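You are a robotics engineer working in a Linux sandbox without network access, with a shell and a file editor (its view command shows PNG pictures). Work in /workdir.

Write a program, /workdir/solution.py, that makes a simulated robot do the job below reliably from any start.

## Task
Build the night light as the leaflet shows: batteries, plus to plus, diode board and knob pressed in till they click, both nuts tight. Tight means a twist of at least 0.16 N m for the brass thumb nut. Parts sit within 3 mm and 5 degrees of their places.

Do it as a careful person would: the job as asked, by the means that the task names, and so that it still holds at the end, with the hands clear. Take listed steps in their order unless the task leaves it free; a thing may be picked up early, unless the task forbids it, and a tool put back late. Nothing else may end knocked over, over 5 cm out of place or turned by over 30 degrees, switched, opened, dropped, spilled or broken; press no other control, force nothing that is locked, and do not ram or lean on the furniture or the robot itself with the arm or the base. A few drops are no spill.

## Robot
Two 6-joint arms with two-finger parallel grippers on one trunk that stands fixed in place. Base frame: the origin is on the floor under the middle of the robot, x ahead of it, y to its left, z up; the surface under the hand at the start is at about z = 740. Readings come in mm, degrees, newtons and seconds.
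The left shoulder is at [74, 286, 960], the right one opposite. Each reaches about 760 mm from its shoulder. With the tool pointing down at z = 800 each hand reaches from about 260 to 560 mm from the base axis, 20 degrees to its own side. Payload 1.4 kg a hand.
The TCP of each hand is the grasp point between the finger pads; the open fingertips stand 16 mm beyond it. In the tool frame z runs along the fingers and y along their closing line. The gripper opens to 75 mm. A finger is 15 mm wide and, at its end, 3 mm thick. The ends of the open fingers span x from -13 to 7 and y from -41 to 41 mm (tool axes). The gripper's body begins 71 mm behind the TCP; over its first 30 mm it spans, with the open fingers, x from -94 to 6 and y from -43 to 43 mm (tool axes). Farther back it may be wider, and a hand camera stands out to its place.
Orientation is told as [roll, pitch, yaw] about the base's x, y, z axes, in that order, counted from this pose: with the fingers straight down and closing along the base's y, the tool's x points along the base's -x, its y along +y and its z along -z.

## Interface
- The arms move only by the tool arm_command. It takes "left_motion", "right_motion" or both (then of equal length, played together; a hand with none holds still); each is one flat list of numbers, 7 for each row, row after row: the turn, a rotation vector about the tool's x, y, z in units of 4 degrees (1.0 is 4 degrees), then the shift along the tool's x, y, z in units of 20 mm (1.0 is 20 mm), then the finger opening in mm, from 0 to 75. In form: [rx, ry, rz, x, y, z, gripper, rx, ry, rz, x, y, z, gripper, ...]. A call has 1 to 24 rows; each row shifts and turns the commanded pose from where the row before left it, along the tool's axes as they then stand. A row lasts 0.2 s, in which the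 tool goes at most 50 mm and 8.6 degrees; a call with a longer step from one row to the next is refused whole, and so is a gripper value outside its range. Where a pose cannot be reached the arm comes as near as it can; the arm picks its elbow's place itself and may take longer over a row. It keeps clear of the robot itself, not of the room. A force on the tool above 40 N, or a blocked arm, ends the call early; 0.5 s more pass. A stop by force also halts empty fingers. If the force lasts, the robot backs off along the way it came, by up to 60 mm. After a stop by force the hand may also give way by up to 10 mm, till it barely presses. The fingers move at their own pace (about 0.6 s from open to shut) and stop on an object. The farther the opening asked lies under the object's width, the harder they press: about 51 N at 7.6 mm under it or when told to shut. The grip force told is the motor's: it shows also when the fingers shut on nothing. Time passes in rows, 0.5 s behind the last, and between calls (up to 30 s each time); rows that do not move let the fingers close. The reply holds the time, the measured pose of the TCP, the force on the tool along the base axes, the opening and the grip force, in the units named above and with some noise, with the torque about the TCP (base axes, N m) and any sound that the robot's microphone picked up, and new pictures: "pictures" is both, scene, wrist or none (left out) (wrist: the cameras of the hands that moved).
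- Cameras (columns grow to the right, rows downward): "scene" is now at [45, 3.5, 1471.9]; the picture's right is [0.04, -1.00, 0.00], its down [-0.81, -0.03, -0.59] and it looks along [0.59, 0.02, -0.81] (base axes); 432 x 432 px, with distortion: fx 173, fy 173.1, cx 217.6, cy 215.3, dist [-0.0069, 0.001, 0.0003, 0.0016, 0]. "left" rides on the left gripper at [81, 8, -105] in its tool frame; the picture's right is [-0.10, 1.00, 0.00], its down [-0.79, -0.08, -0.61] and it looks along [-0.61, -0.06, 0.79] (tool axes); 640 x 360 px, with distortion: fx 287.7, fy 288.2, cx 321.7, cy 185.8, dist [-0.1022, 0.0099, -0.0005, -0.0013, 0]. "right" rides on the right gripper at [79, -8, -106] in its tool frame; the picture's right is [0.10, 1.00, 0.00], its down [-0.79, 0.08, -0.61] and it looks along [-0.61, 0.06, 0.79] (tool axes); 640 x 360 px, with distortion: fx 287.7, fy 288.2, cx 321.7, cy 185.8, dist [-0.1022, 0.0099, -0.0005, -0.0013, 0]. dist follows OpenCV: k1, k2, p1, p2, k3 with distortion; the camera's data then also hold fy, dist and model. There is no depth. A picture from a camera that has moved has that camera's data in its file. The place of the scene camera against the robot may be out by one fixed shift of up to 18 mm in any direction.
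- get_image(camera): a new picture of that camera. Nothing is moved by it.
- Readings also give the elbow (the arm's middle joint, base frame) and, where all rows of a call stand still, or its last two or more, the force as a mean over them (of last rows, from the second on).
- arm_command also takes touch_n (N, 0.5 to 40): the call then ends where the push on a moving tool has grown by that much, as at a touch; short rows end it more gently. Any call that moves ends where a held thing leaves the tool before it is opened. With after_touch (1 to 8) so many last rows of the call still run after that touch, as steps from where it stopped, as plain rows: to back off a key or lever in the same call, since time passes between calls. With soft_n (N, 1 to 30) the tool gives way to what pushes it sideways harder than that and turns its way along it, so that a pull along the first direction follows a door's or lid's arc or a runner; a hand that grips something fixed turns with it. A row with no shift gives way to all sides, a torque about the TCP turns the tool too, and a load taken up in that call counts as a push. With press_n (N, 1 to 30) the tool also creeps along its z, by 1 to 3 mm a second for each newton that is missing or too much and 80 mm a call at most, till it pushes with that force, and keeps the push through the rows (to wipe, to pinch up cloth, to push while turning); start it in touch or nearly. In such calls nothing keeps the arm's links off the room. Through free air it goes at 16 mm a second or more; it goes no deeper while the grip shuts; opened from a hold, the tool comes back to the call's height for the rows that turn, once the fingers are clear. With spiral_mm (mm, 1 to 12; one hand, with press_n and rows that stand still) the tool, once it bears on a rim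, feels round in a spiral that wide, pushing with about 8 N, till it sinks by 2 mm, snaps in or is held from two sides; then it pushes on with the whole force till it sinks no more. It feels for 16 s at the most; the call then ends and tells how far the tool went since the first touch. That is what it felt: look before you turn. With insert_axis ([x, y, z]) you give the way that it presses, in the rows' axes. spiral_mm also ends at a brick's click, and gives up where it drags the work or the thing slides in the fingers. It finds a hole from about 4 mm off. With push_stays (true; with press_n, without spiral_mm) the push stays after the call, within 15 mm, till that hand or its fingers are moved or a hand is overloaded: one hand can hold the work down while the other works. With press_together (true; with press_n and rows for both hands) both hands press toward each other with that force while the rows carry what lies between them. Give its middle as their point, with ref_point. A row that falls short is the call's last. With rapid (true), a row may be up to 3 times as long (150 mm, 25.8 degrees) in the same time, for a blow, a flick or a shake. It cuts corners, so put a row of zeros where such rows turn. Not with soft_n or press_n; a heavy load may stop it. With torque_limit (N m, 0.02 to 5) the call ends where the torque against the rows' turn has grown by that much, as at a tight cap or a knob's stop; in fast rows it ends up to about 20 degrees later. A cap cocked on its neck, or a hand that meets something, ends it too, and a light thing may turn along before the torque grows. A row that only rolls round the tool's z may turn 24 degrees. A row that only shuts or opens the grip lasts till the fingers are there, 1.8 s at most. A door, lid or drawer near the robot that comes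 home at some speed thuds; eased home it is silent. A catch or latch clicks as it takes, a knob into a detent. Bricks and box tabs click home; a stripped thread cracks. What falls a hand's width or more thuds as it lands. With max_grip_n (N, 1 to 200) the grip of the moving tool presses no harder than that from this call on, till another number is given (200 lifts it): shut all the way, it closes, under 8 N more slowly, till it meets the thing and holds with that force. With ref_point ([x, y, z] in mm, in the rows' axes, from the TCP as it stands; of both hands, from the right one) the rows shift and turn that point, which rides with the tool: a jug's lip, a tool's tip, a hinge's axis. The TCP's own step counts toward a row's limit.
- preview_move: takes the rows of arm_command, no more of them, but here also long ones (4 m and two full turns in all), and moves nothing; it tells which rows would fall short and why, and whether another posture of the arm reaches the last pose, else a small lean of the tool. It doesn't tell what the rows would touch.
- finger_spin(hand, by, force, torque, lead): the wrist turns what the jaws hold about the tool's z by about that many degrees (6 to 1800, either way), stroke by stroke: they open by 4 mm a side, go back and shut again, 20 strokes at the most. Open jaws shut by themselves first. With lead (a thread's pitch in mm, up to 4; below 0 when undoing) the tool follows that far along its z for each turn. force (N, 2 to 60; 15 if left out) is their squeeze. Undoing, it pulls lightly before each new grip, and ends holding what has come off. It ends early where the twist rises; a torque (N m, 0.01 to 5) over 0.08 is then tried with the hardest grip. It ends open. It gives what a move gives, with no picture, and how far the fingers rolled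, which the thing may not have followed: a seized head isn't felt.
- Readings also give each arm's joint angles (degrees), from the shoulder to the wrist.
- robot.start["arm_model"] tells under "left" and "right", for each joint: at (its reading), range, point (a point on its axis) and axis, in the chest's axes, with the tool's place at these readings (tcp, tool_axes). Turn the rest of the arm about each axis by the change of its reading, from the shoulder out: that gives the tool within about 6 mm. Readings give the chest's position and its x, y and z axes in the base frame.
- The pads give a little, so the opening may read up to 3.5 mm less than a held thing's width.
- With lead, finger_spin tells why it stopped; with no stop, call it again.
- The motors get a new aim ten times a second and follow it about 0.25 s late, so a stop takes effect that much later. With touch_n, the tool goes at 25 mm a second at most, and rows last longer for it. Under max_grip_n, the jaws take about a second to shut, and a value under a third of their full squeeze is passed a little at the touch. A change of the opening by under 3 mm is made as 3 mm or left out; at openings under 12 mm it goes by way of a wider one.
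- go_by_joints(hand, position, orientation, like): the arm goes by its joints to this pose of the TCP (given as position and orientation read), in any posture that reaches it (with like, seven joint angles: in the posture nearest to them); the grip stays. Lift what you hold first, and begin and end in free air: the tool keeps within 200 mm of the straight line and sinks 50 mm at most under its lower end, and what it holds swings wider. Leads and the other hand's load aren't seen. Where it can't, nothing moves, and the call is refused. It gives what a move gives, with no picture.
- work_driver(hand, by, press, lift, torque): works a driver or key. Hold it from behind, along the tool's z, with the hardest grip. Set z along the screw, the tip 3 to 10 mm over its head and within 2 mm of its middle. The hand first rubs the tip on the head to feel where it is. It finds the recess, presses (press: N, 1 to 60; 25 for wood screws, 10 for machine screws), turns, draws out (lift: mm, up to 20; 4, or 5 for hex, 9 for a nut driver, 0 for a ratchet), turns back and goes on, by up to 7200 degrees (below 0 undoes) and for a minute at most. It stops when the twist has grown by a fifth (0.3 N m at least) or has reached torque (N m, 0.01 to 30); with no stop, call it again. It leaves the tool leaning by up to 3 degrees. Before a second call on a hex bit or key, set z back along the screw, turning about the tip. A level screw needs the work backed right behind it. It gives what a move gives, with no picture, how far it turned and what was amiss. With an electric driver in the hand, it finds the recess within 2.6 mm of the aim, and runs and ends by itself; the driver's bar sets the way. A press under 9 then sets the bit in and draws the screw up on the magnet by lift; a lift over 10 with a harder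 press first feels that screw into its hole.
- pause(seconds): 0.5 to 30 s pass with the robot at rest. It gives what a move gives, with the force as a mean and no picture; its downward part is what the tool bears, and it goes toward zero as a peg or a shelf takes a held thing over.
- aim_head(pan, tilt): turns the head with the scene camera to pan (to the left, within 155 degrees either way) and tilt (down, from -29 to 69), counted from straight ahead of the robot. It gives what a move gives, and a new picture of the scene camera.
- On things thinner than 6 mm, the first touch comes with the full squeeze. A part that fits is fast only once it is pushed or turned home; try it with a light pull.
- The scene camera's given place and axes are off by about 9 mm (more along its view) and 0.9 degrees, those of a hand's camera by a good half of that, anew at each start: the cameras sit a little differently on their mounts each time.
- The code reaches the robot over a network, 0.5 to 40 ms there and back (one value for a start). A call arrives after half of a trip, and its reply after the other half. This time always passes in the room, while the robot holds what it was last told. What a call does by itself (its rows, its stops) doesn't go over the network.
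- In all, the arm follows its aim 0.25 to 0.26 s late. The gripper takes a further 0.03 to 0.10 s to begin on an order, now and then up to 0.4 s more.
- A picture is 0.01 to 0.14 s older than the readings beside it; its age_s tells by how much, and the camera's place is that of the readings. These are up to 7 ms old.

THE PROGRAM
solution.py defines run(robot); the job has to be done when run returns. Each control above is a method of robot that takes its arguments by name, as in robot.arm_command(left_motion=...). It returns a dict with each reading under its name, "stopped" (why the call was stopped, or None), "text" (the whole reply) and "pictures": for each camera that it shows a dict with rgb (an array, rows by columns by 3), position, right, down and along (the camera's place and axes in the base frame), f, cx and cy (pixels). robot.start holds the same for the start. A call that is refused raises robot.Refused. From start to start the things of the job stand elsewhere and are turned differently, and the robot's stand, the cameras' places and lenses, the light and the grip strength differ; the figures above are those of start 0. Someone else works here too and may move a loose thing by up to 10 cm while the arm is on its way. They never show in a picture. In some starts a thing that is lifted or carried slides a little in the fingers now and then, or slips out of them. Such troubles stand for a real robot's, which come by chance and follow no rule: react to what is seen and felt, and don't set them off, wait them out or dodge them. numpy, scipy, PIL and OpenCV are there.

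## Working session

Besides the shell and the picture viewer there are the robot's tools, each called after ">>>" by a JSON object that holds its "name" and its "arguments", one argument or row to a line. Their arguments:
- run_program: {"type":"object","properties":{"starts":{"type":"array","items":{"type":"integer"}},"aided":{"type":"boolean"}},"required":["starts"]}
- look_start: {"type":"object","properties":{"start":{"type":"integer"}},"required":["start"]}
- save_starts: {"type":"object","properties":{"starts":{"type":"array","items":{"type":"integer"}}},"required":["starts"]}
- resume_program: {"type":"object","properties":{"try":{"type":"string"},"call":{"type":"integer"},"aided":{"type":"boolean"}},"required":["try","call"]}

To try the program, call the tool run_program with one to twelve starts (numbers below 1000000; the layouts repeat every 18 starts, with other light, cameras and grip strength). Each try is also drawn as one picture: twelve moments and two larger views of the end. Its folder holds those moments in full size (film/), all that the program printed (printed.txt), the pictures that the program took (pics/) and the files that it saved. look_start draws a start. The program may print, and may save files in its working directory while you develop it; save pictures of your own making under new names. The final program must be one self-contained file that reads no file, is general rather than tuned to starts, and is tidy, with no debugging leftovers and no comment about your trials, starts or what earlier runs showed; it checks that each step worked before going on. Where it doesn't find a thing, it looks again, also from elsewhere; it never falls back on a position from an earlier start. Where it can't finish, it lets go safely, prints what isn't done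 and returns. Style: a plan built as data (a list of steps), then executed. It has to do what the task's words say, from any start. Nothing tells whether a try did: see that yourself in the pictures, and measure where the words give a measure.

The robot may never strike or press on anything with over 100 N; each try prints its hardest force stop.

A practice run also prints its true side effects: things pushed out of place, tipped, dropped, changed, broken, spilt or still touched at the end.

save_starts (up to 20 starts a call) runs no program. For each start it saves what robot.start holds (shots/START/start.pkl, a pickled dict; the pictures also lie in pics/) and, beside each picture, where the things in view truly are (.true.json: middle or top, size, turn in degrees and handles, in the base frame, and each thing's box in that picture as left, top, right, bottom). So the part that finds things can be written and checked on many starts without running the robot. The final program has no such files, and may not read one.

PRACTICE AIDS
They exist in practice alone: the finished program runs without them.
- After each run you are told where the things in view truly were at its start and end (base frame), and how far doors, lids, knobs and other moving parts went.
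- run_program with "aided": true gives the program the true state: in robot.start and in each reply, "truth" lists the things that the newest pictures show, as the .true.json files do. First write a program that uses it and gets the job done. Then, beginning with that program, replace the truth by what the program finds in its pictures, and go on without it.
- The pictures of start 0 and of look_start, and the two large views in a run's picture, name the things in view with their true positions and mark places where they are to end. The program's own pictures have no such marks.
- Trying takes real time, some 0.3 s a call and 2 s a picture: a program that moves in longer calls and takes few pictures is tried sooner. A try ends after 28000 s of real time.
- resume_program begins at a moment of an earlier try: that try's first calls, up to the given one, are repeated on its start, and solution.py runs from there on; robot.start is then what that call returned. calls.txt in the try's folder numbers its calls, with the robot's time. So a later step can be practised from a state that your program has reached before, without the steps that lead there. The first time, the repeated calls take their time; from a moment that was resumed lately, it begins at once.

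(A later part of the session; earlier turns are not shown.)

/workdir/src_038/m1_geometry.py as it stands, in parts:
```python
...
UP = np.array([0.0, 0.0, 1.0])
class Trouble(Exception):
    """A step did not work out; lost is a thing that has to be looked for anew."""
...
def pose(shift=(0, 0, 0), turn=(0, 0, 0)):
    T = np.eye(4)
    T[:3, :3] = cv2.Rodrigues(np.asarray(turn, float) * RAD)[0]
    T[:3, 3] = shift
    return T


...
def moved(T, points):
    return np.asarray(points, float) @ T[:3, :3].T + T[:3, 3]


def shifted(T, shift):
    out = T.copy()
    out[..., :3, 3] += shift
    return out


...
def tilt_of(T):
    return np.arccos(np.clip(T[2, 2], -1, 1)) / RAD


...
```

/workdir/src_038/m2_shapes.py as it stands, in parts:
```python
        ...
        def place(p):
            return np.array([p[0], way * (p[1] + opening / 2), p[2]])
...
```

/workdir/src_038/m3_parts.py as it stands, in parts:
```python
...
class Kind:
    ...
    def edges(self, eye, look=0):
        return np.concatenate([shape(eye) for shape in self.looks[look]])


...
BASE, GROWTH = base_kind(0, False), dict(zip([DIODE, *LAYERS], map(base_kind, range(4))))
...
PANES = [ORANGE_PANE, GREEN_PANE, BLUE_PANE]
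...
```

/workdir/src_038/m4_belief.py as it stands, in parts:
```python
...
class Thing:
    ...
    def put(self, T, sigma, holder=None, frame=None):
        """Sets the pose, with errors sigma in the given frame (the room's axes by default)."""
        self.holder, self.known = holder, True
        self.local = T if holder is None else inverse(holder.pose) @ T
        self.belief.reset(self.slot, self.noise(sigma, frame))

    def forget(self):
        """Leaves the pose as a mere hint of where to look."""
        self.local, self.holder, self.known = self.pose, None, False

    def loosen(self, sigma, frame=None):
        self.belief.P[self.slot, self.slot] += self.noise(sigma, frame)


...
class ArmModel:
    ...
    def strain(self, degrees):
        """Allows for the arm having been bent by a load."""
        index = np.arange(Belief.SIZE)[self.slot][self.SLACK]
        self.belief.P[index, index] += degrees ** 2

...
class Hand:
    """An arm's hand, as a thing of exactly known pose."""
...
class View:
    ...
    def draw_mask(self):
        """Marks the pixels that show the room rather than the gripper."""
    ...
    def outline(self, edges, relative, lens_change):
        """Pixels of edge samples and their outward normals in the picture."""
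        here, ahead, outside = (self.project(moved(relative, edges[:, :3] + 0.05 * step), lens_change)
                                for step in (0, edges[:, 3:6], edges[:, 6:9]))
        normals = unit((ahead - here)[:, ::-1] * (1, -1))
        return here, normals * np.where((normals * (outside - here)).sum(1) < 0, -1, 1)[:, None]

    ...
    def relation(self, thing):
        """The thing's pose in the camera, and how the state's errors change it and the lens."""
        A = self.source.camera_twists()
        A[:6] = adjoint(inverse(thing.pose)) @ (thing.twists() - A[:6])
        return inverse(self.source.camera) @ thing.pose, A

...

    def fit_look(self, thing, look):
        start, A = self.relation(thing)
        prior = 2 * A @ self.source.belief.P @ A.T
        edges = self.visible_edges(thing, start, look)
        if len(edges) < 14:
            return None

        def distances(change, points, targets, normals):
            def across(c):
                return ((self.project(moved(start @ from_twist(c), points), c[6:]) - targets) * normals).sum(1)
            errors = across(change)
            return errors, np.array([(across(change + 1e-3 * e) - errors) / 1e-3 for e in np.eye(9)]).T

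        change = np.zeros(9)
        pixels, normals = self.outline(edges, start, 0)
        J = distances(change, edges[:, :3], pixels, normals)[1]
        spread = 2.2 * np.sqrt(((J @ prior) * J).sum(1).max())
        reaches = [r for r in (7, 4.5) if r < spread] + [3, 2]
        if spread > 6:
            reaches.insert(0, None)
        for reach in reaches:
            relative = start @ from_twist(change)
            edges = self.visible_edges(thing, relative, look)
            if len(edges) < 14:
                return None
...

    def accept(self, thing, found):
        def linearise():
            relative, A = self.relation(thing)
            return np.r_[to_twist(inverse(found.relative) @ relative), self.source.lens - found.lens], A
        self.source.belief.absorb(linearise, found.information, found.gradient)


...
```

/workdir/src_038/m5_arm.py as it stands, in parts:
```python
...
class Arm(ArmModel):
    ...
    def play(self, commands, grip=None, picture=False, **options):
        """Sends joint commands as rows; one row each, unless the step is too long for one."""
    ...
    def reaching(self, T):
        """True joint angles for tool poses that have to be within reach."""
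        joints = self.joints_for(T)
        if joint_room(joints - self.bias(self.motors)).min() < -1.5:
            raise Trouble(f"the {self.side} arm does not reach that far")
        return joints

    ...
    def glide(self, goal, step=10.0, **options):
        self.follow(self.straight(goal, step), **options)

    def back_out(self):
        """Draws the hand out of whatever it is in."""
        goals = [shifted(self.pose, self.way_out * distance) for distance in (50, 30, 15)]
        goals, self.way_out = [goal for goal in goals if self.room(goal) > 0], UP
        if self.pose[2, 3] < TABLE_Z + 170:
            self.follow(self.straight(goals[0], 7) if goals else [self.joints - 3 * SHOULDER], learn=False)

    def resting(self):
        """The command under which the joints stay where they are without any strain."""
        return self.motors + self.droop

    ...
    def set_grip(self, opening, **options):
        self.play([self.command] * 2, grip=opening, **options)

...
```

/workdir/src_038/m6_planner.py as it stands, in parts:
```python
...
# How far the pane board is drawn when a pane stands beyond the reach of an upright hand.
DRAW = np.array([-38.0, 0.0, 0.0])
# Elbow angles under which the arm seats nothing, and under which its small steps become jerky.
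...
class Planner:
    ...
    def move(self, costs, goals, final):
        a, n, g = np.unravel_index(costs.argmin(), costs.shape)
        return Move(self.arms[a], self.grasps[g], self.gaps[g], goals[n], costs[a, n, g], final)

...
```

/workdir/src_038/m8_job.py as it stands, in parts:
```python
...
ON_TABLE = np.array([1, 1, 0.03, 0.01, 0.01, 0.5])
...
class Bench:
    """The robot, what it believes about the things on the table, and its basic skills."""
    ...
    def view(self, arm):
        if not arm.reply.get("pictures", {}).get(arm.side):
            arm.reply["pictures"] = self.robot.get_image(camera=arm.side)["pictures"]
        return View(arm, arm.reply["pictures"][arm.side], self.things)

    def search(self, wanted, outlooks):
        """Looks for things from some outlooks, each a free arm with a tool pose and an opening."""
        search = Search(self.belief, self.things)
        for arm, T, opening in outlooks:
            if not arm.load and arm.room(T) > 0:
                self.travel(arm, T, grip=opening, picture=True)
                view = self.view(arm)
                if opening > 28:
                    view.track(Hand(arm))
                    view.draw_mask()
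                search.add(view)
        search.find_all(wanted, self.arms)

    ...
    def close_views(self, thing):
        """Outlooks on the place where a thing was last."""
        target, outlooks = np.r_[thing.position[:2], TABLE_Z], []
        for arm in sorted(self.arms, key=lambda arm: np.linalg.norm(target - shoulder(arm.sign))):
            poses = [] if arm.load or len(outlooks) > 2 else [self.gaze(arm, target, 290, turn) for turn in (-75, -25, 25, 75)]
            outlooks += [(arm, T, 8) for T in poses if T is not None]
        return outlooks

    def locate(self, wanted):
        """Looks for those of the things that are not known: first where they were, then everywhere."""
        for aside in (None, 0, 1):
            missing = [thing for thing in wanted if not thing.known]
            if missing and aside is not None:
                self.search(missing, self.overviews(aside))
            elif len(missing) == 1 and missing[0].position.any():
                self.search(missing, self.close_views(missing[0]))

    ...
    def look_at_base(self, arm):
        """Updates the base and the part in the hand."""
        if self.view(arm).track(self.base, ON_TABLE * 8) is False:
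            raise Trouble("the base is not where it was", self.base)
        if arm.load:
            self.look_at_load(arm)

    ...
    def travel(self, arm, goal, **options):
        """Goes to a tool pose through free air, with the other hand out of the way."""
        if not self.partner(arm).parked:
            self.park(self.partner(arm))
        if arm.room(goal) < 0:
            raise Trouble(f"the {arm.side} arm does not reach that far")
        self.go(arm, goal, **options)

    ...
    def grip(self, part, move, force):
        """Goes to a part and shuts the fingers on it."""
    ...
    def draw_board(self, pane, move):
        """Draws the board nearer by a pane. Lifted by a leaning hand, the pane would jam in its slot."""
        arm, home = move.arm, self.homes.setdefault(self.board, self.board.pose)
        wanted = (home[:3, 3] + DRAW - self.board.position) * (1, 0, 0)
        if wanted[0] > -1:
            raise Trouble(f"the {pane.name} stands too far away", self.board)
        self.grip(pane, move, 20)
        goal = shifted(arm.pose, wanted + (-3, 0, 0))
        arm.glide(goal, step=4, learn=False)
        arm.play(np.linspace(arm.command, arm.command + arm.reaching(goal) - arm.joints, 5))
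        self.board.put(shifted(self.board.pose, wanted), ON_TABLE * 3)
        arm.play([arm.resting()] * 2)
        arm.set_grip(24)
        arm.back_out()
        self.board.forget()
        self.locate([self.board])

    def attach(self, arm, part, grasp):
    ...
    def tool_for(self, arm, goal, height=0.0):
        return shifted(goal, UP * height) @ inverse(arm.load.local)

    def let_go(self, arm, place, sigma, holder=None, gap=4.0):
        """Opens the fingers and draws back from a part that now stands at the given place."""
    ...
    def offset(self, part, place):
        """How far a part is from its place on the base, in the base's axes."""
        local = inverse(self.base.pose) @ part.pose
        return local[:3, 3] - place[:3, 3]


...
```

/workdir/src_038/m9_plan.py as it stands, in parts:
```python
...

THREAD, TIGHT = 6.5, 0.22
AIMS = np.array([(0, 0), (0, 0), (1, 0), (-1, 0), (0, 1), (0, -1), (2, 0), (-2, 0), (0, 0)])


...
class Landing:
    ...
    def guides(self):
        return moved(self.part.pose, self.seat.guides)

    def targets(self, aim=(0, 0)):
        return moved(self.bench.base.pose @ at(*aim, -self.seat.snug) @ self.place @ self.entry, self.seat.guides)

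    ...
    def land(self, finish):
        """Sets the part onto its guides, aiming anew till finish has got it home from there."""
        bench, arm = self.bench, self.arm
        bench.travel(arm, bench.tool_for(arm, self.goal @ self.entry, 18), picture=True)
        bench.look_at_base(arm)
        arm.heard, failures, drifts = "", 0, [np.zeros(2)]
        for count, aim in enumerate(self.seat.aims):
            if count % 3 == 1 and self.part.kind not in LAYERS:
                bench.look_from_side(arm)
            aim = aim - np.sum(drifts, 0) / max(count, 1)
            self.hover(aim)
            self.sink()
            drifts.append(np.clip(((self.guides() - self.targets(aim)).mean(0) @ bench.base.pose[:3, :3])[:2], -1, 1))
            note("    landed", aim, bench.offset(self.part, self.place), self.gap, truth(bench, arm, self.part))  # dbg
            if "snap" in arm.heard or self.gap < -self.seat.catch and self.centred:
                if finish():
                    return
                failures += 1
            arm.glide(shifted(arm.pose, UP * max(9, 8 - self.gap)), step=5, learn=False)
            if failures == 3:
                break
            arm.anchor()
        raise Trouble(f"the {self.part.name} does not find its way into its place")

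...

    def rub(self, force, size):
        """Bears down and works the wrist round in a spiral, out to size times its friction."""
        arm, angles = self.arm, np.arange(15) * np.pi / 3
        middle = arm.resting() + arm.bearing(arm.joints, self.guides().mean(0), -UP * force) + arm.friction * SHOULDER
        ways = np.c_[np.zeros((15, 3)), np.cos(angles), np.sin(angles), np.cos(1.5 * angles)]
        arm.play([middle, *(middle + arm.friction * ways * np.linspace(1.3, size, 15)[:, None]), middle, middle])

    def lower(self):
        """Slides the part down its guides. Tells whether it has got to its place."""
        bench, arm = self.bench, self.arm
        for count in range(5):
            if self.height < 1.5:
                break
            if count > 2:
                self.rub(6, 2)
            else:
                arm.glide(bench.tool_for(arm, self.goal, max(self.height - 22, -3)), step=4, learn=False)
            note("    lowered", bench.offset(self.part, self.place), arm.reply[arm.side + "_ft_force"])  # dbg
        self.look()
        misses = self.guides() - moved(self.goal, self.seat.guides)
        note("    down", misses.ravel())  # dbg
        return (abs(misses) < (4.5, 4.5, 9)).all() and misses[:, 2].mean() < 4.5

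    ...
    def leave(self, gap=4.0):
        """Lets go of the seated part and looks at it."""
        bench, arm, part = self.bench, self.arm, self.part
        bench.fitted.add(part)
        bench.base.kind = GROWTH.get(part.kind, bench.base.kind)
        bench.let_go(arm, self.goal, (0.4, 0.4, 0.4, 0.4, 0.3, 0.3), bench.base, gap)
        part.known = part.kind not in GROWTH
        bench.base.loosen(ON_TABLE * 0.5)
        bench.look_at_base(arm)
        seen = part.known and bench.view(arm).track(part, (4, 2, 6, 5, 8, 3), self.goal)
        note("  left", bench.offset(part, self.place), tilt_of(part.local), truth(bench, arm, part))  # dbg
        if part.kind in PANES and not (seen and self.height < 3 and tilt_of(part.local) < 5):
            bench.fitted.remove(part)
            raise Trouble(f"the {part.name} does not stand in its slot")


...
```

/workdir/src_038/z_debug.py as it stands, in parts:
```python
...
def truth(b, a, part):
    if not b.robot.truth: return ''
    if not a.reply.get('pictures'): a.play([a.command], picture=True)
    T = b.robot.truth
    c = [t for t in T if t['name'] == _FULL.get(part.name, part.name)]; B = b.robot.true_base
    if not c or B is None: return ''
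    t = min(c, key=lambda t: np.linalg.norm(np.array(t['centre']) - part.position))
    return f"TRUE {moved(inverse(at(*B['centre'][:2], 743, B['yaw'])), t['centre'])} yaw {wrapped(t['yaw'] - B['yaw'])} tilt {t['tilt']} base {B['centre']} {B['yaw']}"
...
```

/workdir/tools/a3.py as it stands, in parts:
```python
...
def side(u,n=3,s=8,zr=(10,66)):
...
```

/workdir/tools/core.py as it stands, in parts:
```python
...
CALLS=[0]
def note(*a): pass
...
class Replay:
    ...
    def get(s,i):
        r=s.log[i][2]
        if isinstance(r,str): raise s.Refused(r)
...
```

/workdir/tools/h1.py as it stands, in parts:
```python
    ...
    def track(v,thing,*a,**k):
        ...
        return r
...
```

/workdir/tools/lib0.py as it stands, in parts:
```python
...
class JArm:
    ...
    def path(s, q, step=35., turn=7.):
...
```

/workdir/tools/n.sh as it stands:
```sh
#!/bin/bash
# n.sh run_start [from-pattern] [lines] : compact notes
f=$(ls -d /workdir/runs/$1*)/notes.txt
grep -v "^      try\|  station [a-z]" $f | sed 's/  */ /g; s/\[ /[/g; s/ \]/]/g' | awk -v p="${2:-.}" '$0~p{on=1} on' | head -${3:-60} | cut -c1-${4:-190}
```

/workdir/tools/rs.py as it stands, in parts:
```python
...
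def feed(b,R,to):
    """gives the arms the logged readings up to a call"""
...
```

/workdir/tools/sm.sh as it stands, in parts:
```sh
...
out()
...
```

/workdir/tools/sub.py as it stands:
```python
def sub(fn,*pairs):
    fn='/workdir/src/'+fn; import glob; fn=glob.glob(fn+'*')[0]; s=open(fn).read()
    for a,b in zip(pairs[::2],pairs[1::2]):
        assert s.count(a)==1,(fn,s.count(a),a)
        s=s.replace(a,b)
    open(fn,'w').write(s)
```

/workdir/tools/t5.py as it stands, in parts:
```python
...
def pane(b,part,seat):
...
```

View /workdir/view/a.png

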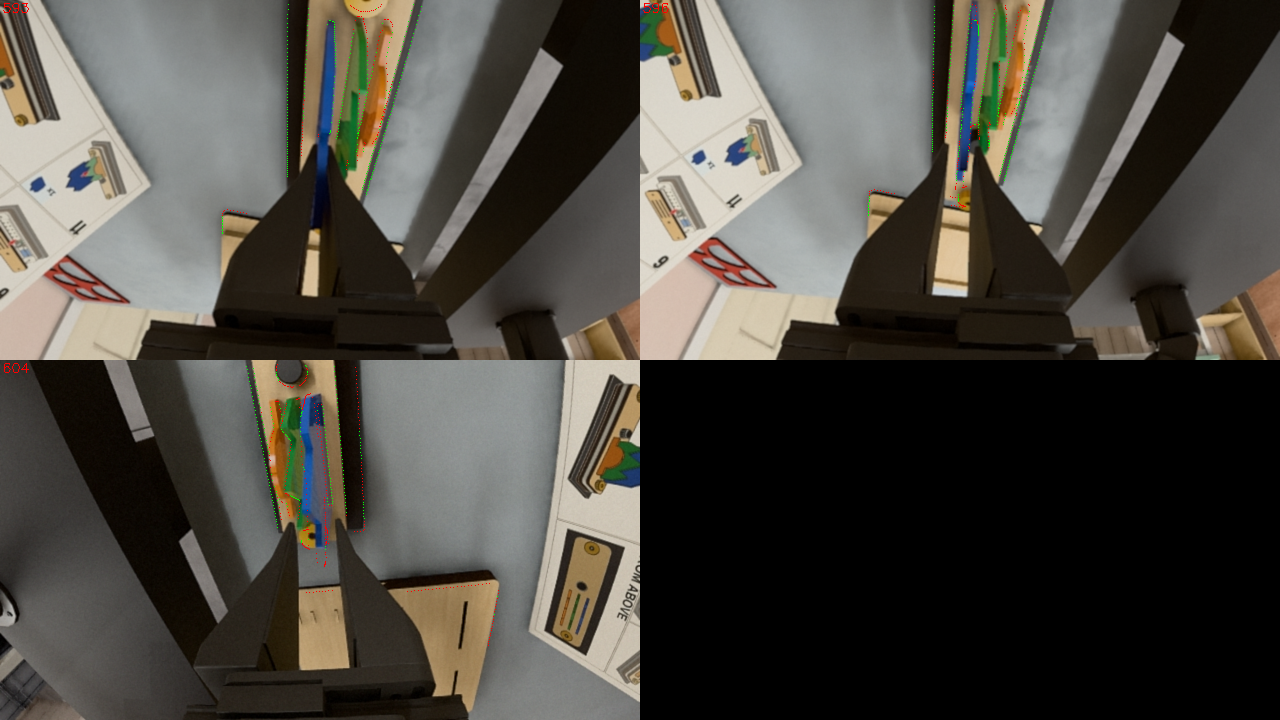

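```bash
cd /workdir && grep -l "does not stand in its slot" runs/0[23]*/notes.txt; tools/n.sh 039_start216 "== green pane try 0" 120 170 | grep -v "steer\|sunk\|hover\|base True\|lowered" | head -60; echo; echo; tools/n.sh 039_start227 "== green pane try 0" 220 170 | grep -v "steer\|sunk\|hover\|base True\|lowered\|pane True\|hand True\|board True 0.9\|board True 1" | head -70
```

```text
runs/037_start88/notes.txt
runs/039_start224/notes.txt
== green pane try 0 call 556 t 943
 green pane: right cost 6.6 final False gap 8.0 tool [-1.5 -3.67 94.88 0. -20.38 178.84] goal [561.91 -357.08 746.04 -0.44 0.33 -89.89]
 [559r] pane board True 1.00/178/1.2 slip 0 
 [559r] green pane True 0.81/68/1.2 slip 0 
 [560r] pane board True 1.00/112/0.9 slip 0 
 [560r] green pane True 0.86/66/1.3 slip 0 
 grasp err [-0.5 1.24 -0.12 -0.29 -0.09 -0.05]
 found pane board True [471.93 -290.05 740. -0.02 0. -92.48] [525. 0.]
 green pane: right cost 3.2 final False gap 8.0 tool [-1.5 -1.42 95.24 0. -7.85 179.83] goal [526.23 -356.18 746.08 -0.39 0.34 -92.5]
 [581r] pane board True 1.00/168/1.5 slip 0 
 [581r] green pane True 1.00/110/1.2 slip 0 
 [582r] pane board True 1.00/121/1.2 slip 0 
 [582r] green pane True 1.00/87/1.2 slip 0 
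 grasp err [-1.17 0.17 -0.93 0.01 0.12 -0.21]
 found pane board True [472.5 -290.29 739.99 -0.01 0. -92.38] [523. 2.]
 green pane: right cost 3.3 final False gap 8.0 tool [-1.5 -1.42 95.24 0. -7.85 179.83] goal [526.93 -356.24 746.09 -0.38 0.34 -92.4]
 [601r] pane board True 1.00/170/1.4 slip 0 
 [601r] green pane True 1.00/110/1.1 slip 0 
 [602r] pane board True 1.00/123/1.0 slip 0 
 [602r] green pane True 1.00/83/1.2 slip 0 
 grasp err [0.36 1.16 0.55 -0.28 0.15 -0.02]
 found pane board True [472.17 -290.3 739.99 -0.01 0.01 -92.46] [523. 3.]
TROUBLE call 620: the green pane cannot be brought within reach
== green pane try 1 call 620 t 1067
 green pane: right cost 3.3 final False gap 8.0 tool [-1.5 -1.42 95.24 0. -7.85 179.83] goal [526.51 -356.39 746.09 -0.37 0.34 -92.48]
 [623r] pane board True 1.00/165/1.1 slip 0 
 [623r] green pane True 1.00/110/1.1 slip 0 
 [624r] pane board True 1.00/122/0.7 slip 0 
 [624r] green pane True 1.00/112/1.2 slip 0 
 grasp err [-0.32 -1.16 -3.87 0.29 0.01 -0.02]
 found pane board True [471.91 -290.32 739.98 -0.01 0. -92.47] [524. 3.]
 green pane: right cost 3.2 final False gap 8.0 tool [-1.5 -1.42 95.24 0. -7.85 179.83] goal [526.24 -356.43 746.09 -0.37 0.33 -92.49]
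 [645r] pane board True 1.00/170/1.1 slip 0 
 [645r] green pane True 1.00/113/0.9 slip 0 
 [646r] pane board True 1.00/123/1.1 slip 0 
 [646r] green pane True 1.00/83/1.6 slip 0 
 grasp err [0.6 -0.23 0.21 0.04 0.11 -0.11]
 found pane board True [471.95 -290.57 739.99 -0. 0.01 -92.51] [528. 1.]
 green pane: right cost 3.2 final False gap 8.0 tool [-1.5 -1.42 95.24 0. -7.85 179.83] goal [526.24 -356.75 746.09 -0.36 0.34 -92.53]
 [664r] pane board True 1.00/171/0.9 slip 0 
 [664r] green pane True 0.95/80/3.8 slip 0.25 
 [665r] pane board True 1.00/123/0.9 slip 0 
 [665r] green pane True 1.00/112/1.9 slip 0 
 grasp err [-0.75 -1.13 -0.78 0.02 -0.04 -0.05]
 found pane board True [470.07 -290.22 739.99 -0.01 0. -92.75] [537. 10.]
TROUBLE call 682: the green pane cannot be brought within reach
== green pane try 2 call 682 t 1191
 green pane: right cost 2.7 final True gap 8.0 tool [-1.5 0. 80.98 0. -0. 180.] goal [394.34 -11.55 770. 0.09 -0.1 -86.29]
 [685r] pane board True 1.00/149/1.2 slip 0 
 [685r] green pane True 1.00/113/3.0 slip 0.25 
 [686r] pane board True 1.00/126/0.9 slip 0 
 [686r] green pane True 0.95/78/1.1 slip 0 
 grasp err [0.38 -0.46 0.22 0.04 0.22 -0.07]
 [691r] pane board True 1.00/132/1.5 slip 0 
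 [691r] green pane True 0.98/53/0.5 slip 0 
 in hand [-0.44 -0.04 -0.31 0.21 -0.12 0.05] 3.0 [-0.6, 1.0, -1.3]
 [694r] green pane True 1.00/57/0.8 slip 0 
 [696r] green pane True 1.00/54/0.7 slip 0 
 [702r] green pane True 0.98/53/0.4 slip 0 
 [705r] green pane True 0.98/54/0.6 slip 0 


== green pane try 0 call 554 t 883
 green pane: right cost 6.7 final False gap 8.0 tool [-1.5 -3.67 94.88 0. -20.38 178.84] goal [561.44 -357.27 746.2 -0.45 0.05 -90.12]
 grasp err [-0.94 8.5 6.97 -1.41 0.1 -0.17]
 found pane board True [469.99 -291.32 740.01 -0.04 -0.01 -92.03] [515. 1.]
 green pane: right cost 3.3 final False gap 8.0 tool [-1.5 -1.42 95.24 0. -7.85 179.83] goal [524.85 -356.72 746.11 -0.37 0.12 -92.16]
 grasp err [-0.57 -0.45 -0.9 0.33 -0.03 -0.25]
 found pane board True [469.7 -291.39 740.01 -0.03 -0.01 -92.15] [527. 9.]
 green pane: right cost 3.1 final True gap 8.0 tool [-1.5 0. 80.98 0. -0. 180.] goal [390.79 35.94 769.75 0.05 -0.12 118.51]
TROUBLE call 598: the right arm does not reach that far
== green pane try 1 call 598 t 970
 green pane: right cost 10.0 final True gap 8.0 tool [-4.31 0. 81.41 15.69 -0. -179.32] goal [390.8 35.93 769.75 0.05 -0.12 118.52]
 grasp err [-0.18 2.02 3.75 -0.44 -0.05 0.12]
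 in hand [1.15 0.11 -4.19 0.11 -0.76 -0.1] 2.9 [-5.6, -0.9, -1.4]
 landed [0. 0.] [-0.15 -0.06 10.16] -10.560535189844018 
 down [-0. -0.55 0.69 0.53 -0.27 1.25]
 left [-0.39 -0.2 0.1] 0.019020138745573033 
== blue pane try 0 call 644 t 1029
 blue pane: right cost 4.5 final False gap 8.0 tool [1.5 -2.55 129.1 9. -0. -0.] goal [530.14 -228.95 746.07 -0.23 -0.32 -92.3]
 grasp err [-0.01 -1.7 2.95 0.54 -0.02 0.12]
 found pane board True [467.23 -291.83 740. -0.02 -0. -91.76] [575. 1.]
 blue pane: right cost 4.5 final False gap 8.0 tool [1.5 -2.55 129.1 9. -0. -0.] goal [526.47 -228.65 746.13 -0.18 -0.31 -91.89]
TROUBLE call 667: the blue pane stands too far away
== blue pane try 1 call 667 t 1064
 found pane board True [467.26 -292.16 740.01 -0.03 -0.01 -91.76] [579. 1.]
 blue pane: right cost 4.5 final False gap 8.0 tool [1.5 -2.55 129.1 9. -0. -0.] goal [526.5 -228.97 746.11 -0.19 -0.31 -91.89]
TROUBLE call 676: the blue pane stands too far away
== blue pane try 2 call 676 t 1085
 found pane board True [467.37 -291.93 740. -0.02 -0.01 -91.74] [576. 1.]
 blue pane: right cost 4.5 final False gap 8.0 tool [1.5 -2.55 129.1 9. -0. -0.] goal [526.59 -228.7 746.12 -0.18 -0.31 -91.87]
 grasp err [-0.53 0.06 -0.5 -0.15 0.03 0.06]
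 found pane board True [466.81 -292.02 740.01 -0.02 -0.01 -91.66] [577. 2.]
 blue pane: right cost 7.0 final True gap 8.0 tool [-6.5 0. 105.46 0. 0. 0.] goal [377. 28.1 769.65 0.06 -0.15 118.46]
TROUBLE call 709: the right arm does not reach that far
== blue pane try 3 call 709 t 1158
 [733r] hand False None 0.86/95/6.7
 found pane board True [467.1 -292.59 740. -0.06 -0.03 -91.71] [1595. 81.]
 found frame board True [498.32 318.9 740. 0.02 0.03 -100.57] [1544. 7.]
 found frame board True [498.33 318.88 739.99 0.02 0.03 -100.58] [1544. 7.]
 blue pane: right cost 11.2 final True gap 8.0 tool [-6.5 0. 105.46 0. 0. 0.] goal [377.76 27.36 769.55 0. -0.05 118.36]
 grasp err [0.23 0.6 -0.57 -0.06 0.01 -0.3]
 in hand [-0.87 0.09 0.4 -0.23 0.26 -0.06] 3.1 [-0.3, -0.2, -2.3]
 landed [0. 0.] [0.67 -0.12 9.35] -11.370336028795691 
 down [-0.18 0.65 -0.03 -0.08 0.71 0.17]
 left [0.19 -0.29 -0.05] 0.09567062324376824 
cpu 261.176384555
```

```bash
cd /workdir && tools/sm.sh 039 | grep -v "lands 1 *\(strokes 1[0-2]\)\? *\(cpu.*\)\?$" | cut -c1-170 | grep -v "^second nut#.*sit in"; tools/n.sh 037_start88 "does not stand in its slot" 3; grep -B6 "does not stand in its slot" runs/037_start88/notes.txt | cut -c1-200
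```

```text
## /workdir/runs/039_start216
green pane#0 c556 t943 | r7> r3> r3> | lands 0     TROUBLE call 620: the green pane cannot be brought within reach
green pane#1 c620 t1067 | r3> r3> r3> | lands 0     TROUBLE call 682: the green pane cannot be brought within reach
## /workdir/runs/039_start217
top plate#0 c222 t425 | l2 | lands 2     
## /workdir/runs/039_start218
first battery#0 c0 t0 | B:l0 | lands 0   F 1 TROUBLE call 46: the fingers have not closed on the base
first battery#1 c46 t125 | B:l0 | lands 0     TROUBLE call 63: the fingers have not closed on the base
white frame#0 c276 t507 | l1 | lands 0   F 1 TROUBLE call 284: the white frame does not sit in the hand as it should
white frame#1 c284 t527 | l3 | lands 2     
second nut#6 c647 t1149 | l2 | lands 2 strokes 11 F 4 
knob#0 c824 t1464 | r23> l0 | lands 9   F 3 TROUBLE call 1013: the knob does not find its way into its place
knob#1 c1013 t1701 | l0 | lands 2   F 1 
orange pane#0 c1075 t1782 | r0 | lands 2     
green pane#0 c1136 t1868 | r0 | lands 0     Traceback (most recent call last):if r.get('time_s', 0) > CAP: raise RuntimeError('time cap')RuntimeError: time cap cpu 389.
## /workdir/runs/039_start219
second battery#0 c95 t198 | r3 | lands 2   F 1 
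walnut frame#0 c193 t330 | l2 | lands 2     
orange pane#0 c596 t951 | r1 | lands 2     
green pane#0 c652 t1020 | r4> r2 | lands 2     
blue pane#0 c741 t1147 | r8 | lands 0     TROUBLE call 751: the fingers do not come round the blue pane
## /workdir/runs/039_start220
second battery#0 c98 t209 | r3 | lands 2     
orange pane#0 c537 t909 | r4 | lands 2     
## /workdir/runs/039_start221
top plate#0 c205 t381 | l2 | lands 0     TROUBLE call 217: the left arm has stopped short: stopped in row 9 (left hand): the held thing left the tool; 
first nut#0 c254 t470 | r3 | lands 1 strokes 13   
## /workdir/runs/039_start222
## /workdir/runs/039_start223
first battery#0 c0 t0 | B:l0 | lands 0     TROUBLE call 48: the left arm has stopped short: stopped in row 5 (left hand): the held thing left the tool; t
walnut frame#0 c187 t316 | l1 | lands 1   F 1 TROUBLE call 232: the base is not where it was
walnut frame#1 c232 t387 |  | lands 0     TROUBLE call 278: the base is nowhere to be seen
walnut frame#2 c278 t497 | l4 | lands 3   F 1 
white frame#0 c497 t994 | l24> l1 | lands 0     TROUBLE call 521: the left arm has stopped short: stopped in row 9 (left hand): the held thing left the tool; 
top plate#0 c557 t1110 | l3 | lands 5     
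first nut#0 c700 t1274 | B:l1 r0 | lands 0   F 1 TROUBLE call 741: the base is not where it was
first nut#1 c741 t1336 |  | lands 0   F 1 TROUBLE call 760: the base is not where it was
first nut#2 c760 t1394 |  | lands 8   F 4 TROUBLE call 979: the base is not where it was
first nut#3 c979 t1666 | l0 | lands 1   F 1 Traceback (most recent call last):if r.get('time_s', 0) > CAP: raise RuntimeError('time cap')RuntimeError: time cap cpu 586.
## /workdir/runs/039_start224
blue pane#0 c560 t943 | r2 | lands 1     TROUBLE call 596: the blue pane does not stand in its slot
blue pane#1 c596 t990 | l2 | lands 0   F 1 TROUBLE call 604: the blue pane is not where it was
blue pane#2 c604 t1010 |  | lands 0   F 2 TROUBLE call 687: the blue pane is nowhere to be seen
blue pane#3 c687 t1178 |  | lands 0   F 4  cpu 257.
## /workdir/runs/039_start225
second battery#0 c72 t146 | r11> l3 | lands 1   F 1 TROUBLE call 142: the battery does not sit in the hand as it should
knob#0 c561 t906 | r0 | lands 2   F 1 
## /workdir/runs/039_start226
first battery#0 c0 t0 | r3 | lands 2     
walnut frame#0 c192 t325 | l1 | lands 2     
## /workdir/runs/039_start227
green pane#0 c554 t883 | r7> r3> r3 | lands 0     TROUBLE call 598: the right arm does not reach that far
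blue pane#0 c644 t1029 | r4> r4> | lands 0     TROUBLE call 667: the blue pane stands too far away
blue pane#1 c667 t1064 | r4> | lands 0     TROUBLE call 676: the blue pane stands too far away
blue pane#2 c676 t1085 | r4> r7 | lands 0     TROUBLE call 709: the right arm does not reach that far
blue pane#3 c709 t1158 | r11 | lands 1   F 1  cpu 261.
TROUBLE call 820: the blue pane does not stand in its slot
== blue pane try 2 call 820 t 1348
 blue pane: left cost 2.4 final True gap 8.0 tool [-9.35 0. 106.41 0. -10. 0.] goal [387.32 14.33 770.33 0.05 -0.1 -88.6]
    [817r] base True 0.90/231/0.6 slip 0 
    [817r] blue pane True 0.91/39/1.9 slip 0 
    down [-0.52  2.29  1.43 -0.22  2.3   0.51]
    [820r] base True 0.98/317/1.5 slip 0 
    [820r] blue pane True 0.90/70/1.6 slip 1 
  left [-3.01 -0.48  9.56] 5.0924981079138 TRUE [39.29 16.32 91.  ] yaw 0.0 tilt 0 base [370.0, 54.0, 769.0] -89.0
TROUBLE call 820: the blue pane does not stand in its slot
```

```bash
cd /workdir
python3 - <<'E'
import sys; sys.path.insert(0,'tools')
from sub import sub
sub('m4','''    def fit_look(self, thing, look):
        start, A = self.relation(thing)
''','''    def fit_look(self, thing, look, nearer=0.0):
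        start, A = self.relation(thing)
''','''        change = np.zeros(9)
        pixels, normals = self.outline(edges, start, 0)
        J = distances(change, edges[:, :3], pixels, normals)[1]
''','''        change = np.r_[-nearer * start[2, :3], np.zeros(6)]
        pixels, normals = self.outline(edges, start, 0)
        J = distances(change, edges[:, :3], pixels, normals)[1]
''','''    def accept(self, thing, found):
''','''    def align(self):
        """Corrects the camera's place on its hand by the open fingers. How near it is to them is found by trying."""
        hand = Hand(self.source)
        fits = [self.fit_look(hand, 0, nearer) for nearer in (0, -7, 7, -14, 14)]
        best = max(fits, key=lambda found: found.share - found.surprise / 50)
        note(f"    [{CALLS[0]}{self.source.side[0]}] hand", [f"{f.share:.2f}/{f.surprise:.1f}" for f in fits])  # dbg
        if best.share > 0.6 and best.surprise < 5:
            self.accept(hand, best)
            self.draw_mask()

    def accept(self, thing, found):
''')
sub('m8','''                    view.track(Hand(arm))
                    view.draw_mask()
''','''                    view.align()
''')
sub('m8','''        arm, home = move.arm, self.homes.setdefault(self.board, self.board.pose)
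        wanted = (home[:3, 3] + DRAW - self.board.position) * (1, 0, 0)
        if wanted[0] > -1:
            raise Trouble(f"the {pane.name} stands too far away", self.board)
        self.grip(pane, move, 20)
        goal = shifted(arm.pose, wanted + (-3, 0, 0))
        arm.glide(goal, step=4, learn=False)
        arm.play(np.linspace(arm.command, arm.command + arm.reaching(goal) - arm.joints, 5))
        self.board.put(shifted(self.board.pose, wanted), ON_TABLE * 3)
        arm.play([arm.resting()] * 2)
        arm.set_grip(24)
        arm.back_out()
        self.board.forget()
        self.locate([self.board])
''','''        arm, board, home = move.arm, self.board, self.homes.setdefault(self.board, self.board.pose)

        def wanted():
            return (home[:3, 3] + DRAW - board.position) * (1, 0, 0)
        if wanted()[0] > -1:
            raise Trouble(f"the {pane.name} stands too far away", board)
        self.grip(pane, move, 20)
        for count in range(5):
            before, goal = arm.pose[:3, 3], shifted(arm.pose, wanted())
            if count:
                arm.play(np.linspace(arm.command, arm.command + arm.reaching(goal) - arm.joints, 4), picture=True)
            else:
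                arm.glide(goal, step=4, learn=False, picture=True)
            board.put(shifted(board.pose, (arm.pose[:3, 3] - before) * (1, 1, 0)), ON_TABLE * 4)
            arm.strain(0.15)
            if not self.view(arm).track(board) or wanted()[0] > -1.5:
                break
            note("    drawn", board.position - home[:3, 3], arm.reply[arm.side + "_ft_force"])  # dbg
        note("    drawn", board.position - home[:3, 3], arm.reply[arm.side + "_ft_force"])  # dbg
        arm.play([arm.resting()] * 2)
        arm.set_grip(24)
        arm.back_out()
        board.forget()
        self.locate([board])
''')
sub('m6','DRAW = np.array([-38.0, 0.0, 0.0])','DRAW = np.array([-43.0, 0.0, 0.0])')
sub('m9','''            arm.glide(shifted(arm.pose, UP * max(9, 8 - self.gap)), step=5, learn=False)
            if failures == 3:
''','''            self.rise()
            if failures == 3:
''','''    def rub(self, force, size):
''','''    def rise(self):
        """Draws the part off its guides. Canted, it would jam on them and take the base along, so it is levelled first."""
        arm, levels = self.arm, self.misses()[:, 2]
        if np.ptp(levels) > 10:
            arm.glide(self.bench.tool_for(arm, self.goal, levels.max()), step=4, learn=False)
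            note("    levelled", self.misses().ravel(), arm.reply[arm.side + "_ft_force"])  # dbg
        arm.glide(shifted(arm.pose, UP * max(9, 8 - self.gap)), step=5, learn=False)
        note("    risen", arm.reply[arm.side + "_ft_force"])  # dbg

    def rub(self, force, size):
''','''        misses = self.guides() - moved(self.goal, self.seat.guides)
        note("    down"''','''        misses = self.misses()
        note("    down"''','''    def targets(self, aim=(0, 0)):
''','''    def misses(self):
        return self.guides() - moved(self.goal, self.seat.guides)

    def targets(self, aim=(0, 0)):
''','''        bench.let_go(arm, self.goal, (0.4, 0.4, 0.4, 0.4, 0.3, 0.3), bench.base, gap)
        part.known = part.kind not in GROWTH
        bench.base.loosen(ON_TABLE * 0.5)
        bench.look_at_base(arm)
        seen = part.known and bench.view(arm).track(part, (4, 2, 6, 5, 8, 3), self.goal)
        note("  left", bench.offset(part, self.place), tilt_of(part.local), truth(bench, arm, part))  # dbg
        if part.kind in PANES and not (seen and self.height < 3 and tilt_of(part.local) < 5):
            bench.fitted.remove(part)
            raise Trouble(f"the {part.name} does not stand in its slot")
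''','''        bench.let_go(arm, self.goal, SEATED, bench.base, gap)
        part.known = part.kind not in GROWTH
        bench.base.loosen(ON_TABLE * 0.5)
        if self.seated(arm) or part.kind not in PANES:
            return
        # Seen edge on, a pane may deceive.
        part.put(self.goal, SEATED, bench.base)
        arm, T, opening = bench.flank_view(part)
        bench.travel(arm, T, grip=opening, picture=True)
        if not self.seated(arm):
            bench.fitted.remove(part)
            raise Trouble(f"the {part.name} does not stand in its slot")

    def seated(self, arm):
        """Looks at the base and at the part on it. Tells whether that is seen in its place."""
        bench, part = self.bench, self.part
        bench.look_at_base(arm)
        seen = part.known and bench.view(arm).track(part, (4, 2, 6, 5, 8, 3), self.goal)
        note("  left", bench.offset(part, self.place), tilt_of(part.local), truth(bench, arm, part))  # dbg
        return seen and self.height < 3 and tilt_of(part.local) < 5
''','''THREAD, TIGHT = 6.5, 0.22
''','''THREAD, TIGHT = 6.5, 0.22
SEATED = (0.4, 0.4, 0.4, 0.4, 0.3, 0.3)
''')
sub('m8','''    def locate(self, wanted):
''','''    def flank_view(self, pane):
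        """The outlook that shows the most of a pane's face."""
        outlooks = self.close_views(pane)
        if not outlooks:
            raise Trouble(f"no camera gets to see the {pane.name} from the side")
        return max(outlooks, key=lambda outlook: abs((outlook[1] @ outlook[0].eye)[:3, 2] @ pane.pose[:3, 1]))

    def locate(self, wanted):
''')
E
cat > tools/h2.py <<'E'
# h2.py runs : current align on the logged first pictures
from rs import *
import core
core.note=lambda *a:print(*a,end=' ')
for run in sys.argv[1:]:
  for d in sorted(glob.glob(f'/workdir/runs/{run}*')):
    R=Replay(d); b=Bench(R); print(d[14:],end=' ')
    for n in range(1,30):
        name,kw,r=R.log[n]
        if isinstance(r,str): R.n=n; continue
        a=feed(b,R,n)
        if r.get('pictures') and a.opening>28 and n<27:
            v=b.view(a); h=Hand(a); F=[v.fit_look(h,0,k) for k in (0,-7,7,-14,14)]; f=max(F,key=lambda f:f.share-f.surprise/50)
            print(f"{a.side[0]} {F[0].share:.2f}>{f.share:.2f}/{f.surprise:.1f}",end=' '); core.note=lambda *a:None; v.align()
    print(*[a.errors[a.MOUNT][:3].round(1) for a in b.arms])
E
time python3 tools/h2.py 037 038 039
```

```text
037_start72 l 0.92>0.95/0.9 l 0.99>0.99/1.6 r 0.85>0.85/1.9 r 0.69>0.69/1.3 [ 0.5 -1.2  5.5] [ 7.8 -1.4 -2.6]
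037_start74 l 0.98>0.98/1.3 l 1.00>1.00/1.5 r 1.00>1.00/1.9 r 0.72>0.72/1.4 [-1.5 -0.3 -8.8] [-3.5  1.1 -9. ]
037_start75 l 0.98>0.98/1.7 l 0.99>0.99/1.5 r 0.97>0.97/1.5 r 0.90>0.92/1.3 [-2.3 -6.2 -0.1] [-0.7 -4.4 -5.9]
037_start76 l 0.94>0.95/2.1 l 0.99>1.00/1.6 r 0.91>0.91/0.7 r 0.80>0.80/1.7 [ 6.5 -2.2  2.1] [ 0.4 -1.1  2.4]
037_start78 l 0.96>0.96/1.5 l 1.00>1.00/1.6 r 0.97>0.97/2.1 r 0.90>0.94/1.6 [-4.3 -1.2 -4.7] [ 2.  -3.6  0.6]
037_start79 l 0.98>0.98/0.9 l 0.99>0.99/1.5 r 0.88>0.88/1.2 r 0.85>0.86/1.2 [-0.6  2.9 -2.8] [-3.9  1.  -4.9]
037_start81 l 0.98>0.98/2.2 l 1.00>1.00/1.8 r 0.97>0.97/0.6 r 0.71>0.72/1.4 [ 3.3 -3.1 11.5] [-1.   1.2 -1.4]
037_start82 l 1.00>1.00/1.6 l 1.00>1.00/1.8 r 0.92>0.92/1.5 r 1.00>1.00/1.4 [ -1.6  -0.5 -11.5] [-3.3  3.7 -1.1]
037_start84 l 0.99>0.99/1.7 l 1.00>1.00/1.5 r 0.98>0.98/1.8 r 0.69>0.69/2.0 [-3.3 -1.4 -5. ] [-2.7 -2.8  0.5]
037_start85 l 0.54>0.98/3.1 l 1.00>1.00/1.5 r 0.98>0.98/1.2 r 0.94>0.94/1.0 [ -1.9  -6.5 -17.1] [-4.3  0.1 -2. ]
037_start87 l 0.98>0.99/1.2 l 1.00>1.00/1.8 r 0.96>0.96/0.5 r 0.86>0.86/1.3 [ 3.2 -0.6 -2. ] [ 0.1 -0.6  0.2]
037_start88 l 1.00>1.00/1.5 l 1.00>1.00/1.6 r 0.97>0.97/1.3 r 0.91>0.91/1.2 [ 3.2  1.9 -4.6] [ 0.8 -2.1 -7.1]
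038_start100 l 0.97>0.99/1.0 l 1.00>1.00/1.8 r 0.97>0.97/0.8 r 0.92>0.92/1.2 [-3.  -1.1 -4.4] [-3.  -1.7 -0.3]
038_start101 l 0.96>0.96/1.7 l 0.99>0.99/1.8 r 0.96>0.96/1.6 r 0.88>0.88/1.8 [4.2 2.3 6.2] [-4.6  2.7  6.7]
038_start103 l 0.93>0.93/0.9 l 0.99>0.99/1.7 r 0.93>0.93/2.1 r 0.95>0.95/1.2 [1.1 3.1 1.5] [ -3.9  -2.3 -12.3]
038_start104 l 0.97>0.97/1.2 l 1.00>1.00/1.5 r 0.98>0.98/1.6 r 0.61>0.61/1.2 [-2.6 -0.1  0.9] [-1.6 -3.2 -6.7]
038_start105 l 0.99>0.99/1.8 l 0.99>0.99/2.1 r 0.96>0.96/1.2 r 0.82>0.83/1.1 [-5.3  0.6  4.9] [-0.2 -2.  -7.9]
038_start106 l 0.73>0.99/1.7 l 0.99>1.00/1.8 r 0.81>0.86/1.7 r 0.92>0.92/1.4 [-1.8 -0.4 11.4] [5.5 3.1 7.1]
038_start143 l 0.98>0.98/1.5 l 1.00>1.00/1.4 r 0.96>0.96/1.2 r 0.75>0.75/1.8 [-6.   1.1  0.4] [-4.9  0.4 -2.6]
038_start91 l 0.98>0.98/1.2 l 1.00>1.00/1.8 r 0.92>0.92/1.4 r 0.89>0.90/1.8 [ 1.3 -1.2  3.3] [ 1.3 -0.3  7.9]
038_start94 l 0.95>0.95/1.5 l 1.00>1.00/1.3 r 0.85>0.85/1.2 r 0.90>0.90/1.4 [-2.6 -0.4 -5.9] [2.4 1.4 5.8]
038_start95 l 0.98>0.98/0.8 l 0.98>0.98/1.6 r 0.97>0.97/1.3 r 0.63>0.65/1.8 [-0.6 -1.6  1.4] [ 0.6 -2.5 -7.7]
038_start96 l 0.97>0.97/1.6 l 1.00>1.00/1.5 r 0.92>0.92/1.9 r 0.92>0.92/1.9 [ 1.  -3.5 -3.1] [ 5.6 -3.1  3.8]
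038_start98 l 1.00>1.00/0.9 l 1.00>1.00/1.8 r 1.00>1.00/1.0 r 0.65>0.65/1.7 [ 0.6 -1.6  2.9] [-0.8 -3.6  1.3]
039_start216 l 0.96>0.96/1.8 l 0.99>0.99/1.6 r 0.88>0.89/1.5 r 0.92>0.92/0.4 [-4.8 -1.3 -7.6] [-0.2  3.  -4.8]
039_start217 l 0.99>0.99/1.0 l 1.00>1.00/1.6 r 0.97>0.97/1.1 r 0.78>0.79/1.6 [2.2 0.  5.8] [-2.  -1.6  5.6]
039_start218 l 0.59>1.00/2.6 l 1.00>1.00/2.0 r 1.00>1.00/1.1 r 0.74>0.74/1.7 [-0.3 -4.  17.4] [0.3 0.2 0.4]
039_start219 l 0.98>0.98/1.6 l 1.00>1.00/1.7 r 0.89>0.89/1.6 r 0.87>0.89/1.2 [-4.2  2.5 -0.8] [ 3.5 -3.7  4.2]
039_start220 l 0.93>0.95/1.2 l 1.00>1.00/1.7 r 0.84>0.84/1.5 r 0.85>0.85/2.0 [ 0.7 -2.  -4.7] [ 4.3  2.2 -0.9]
039_start221 l 0.99>0.99/1.4 l 0.99>0.99/1.6 r 0.94>0.94/1.3 r 0.75>0.75/1.7 [-0.7 -3.9  1.7] [-0.6 -3.1  5.9]
039_start222 l 0.96>0.98/1.6 l 1.00>1.00/1.9 r 0.97>0.97/1.5 r 0.95>0.95/1.9 [-4.1 -2.4  3.6] [  0.5  -1.  -10.8]
039_start223 l 0.98>0.99/1.8 l 0.97>0.97/1.5 r 0.87>0.87/0.9 r 0.76>0.77/1.9 [3.9 1.1 7. ] [1.7 1.7 2.7]
039_start224 l 1.00>1.00/1.2 l 1.00>1.00/1.6 r 0.90>0.90/1.3 r 0.73>0.75/1.4 [ 2.5 -3.  -1.6] [0.9 2.9 5.1]
039_start225 l 0.96>0.96/1.7 l 1.00>1.00/1.6 r 0.96>0.96/1.5 r 0.73>0.73/1.4 [-5.7  1.9 -2.9] [-2.   2.2 -3.9]
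039_start226 l 0.98>0.98/1.5 l 0.98>1.00/1.8 r 0.94>0.94/1.1 r 0.96>0.96/1.3 [-2.9  1.9  1.6] [-0.6 -0.6 -3.6]
039_start227 l 0.95>0.95/1.9 l 0.97>0.97/1.7 r 0.86>0.86/1.3 r 0.95>0.95/1.4 [-6.3 -3.   5. ] [2.9 3.9 1. ]
real	0m45.951s
user	0m57.183s
sys	0m3.083s
```

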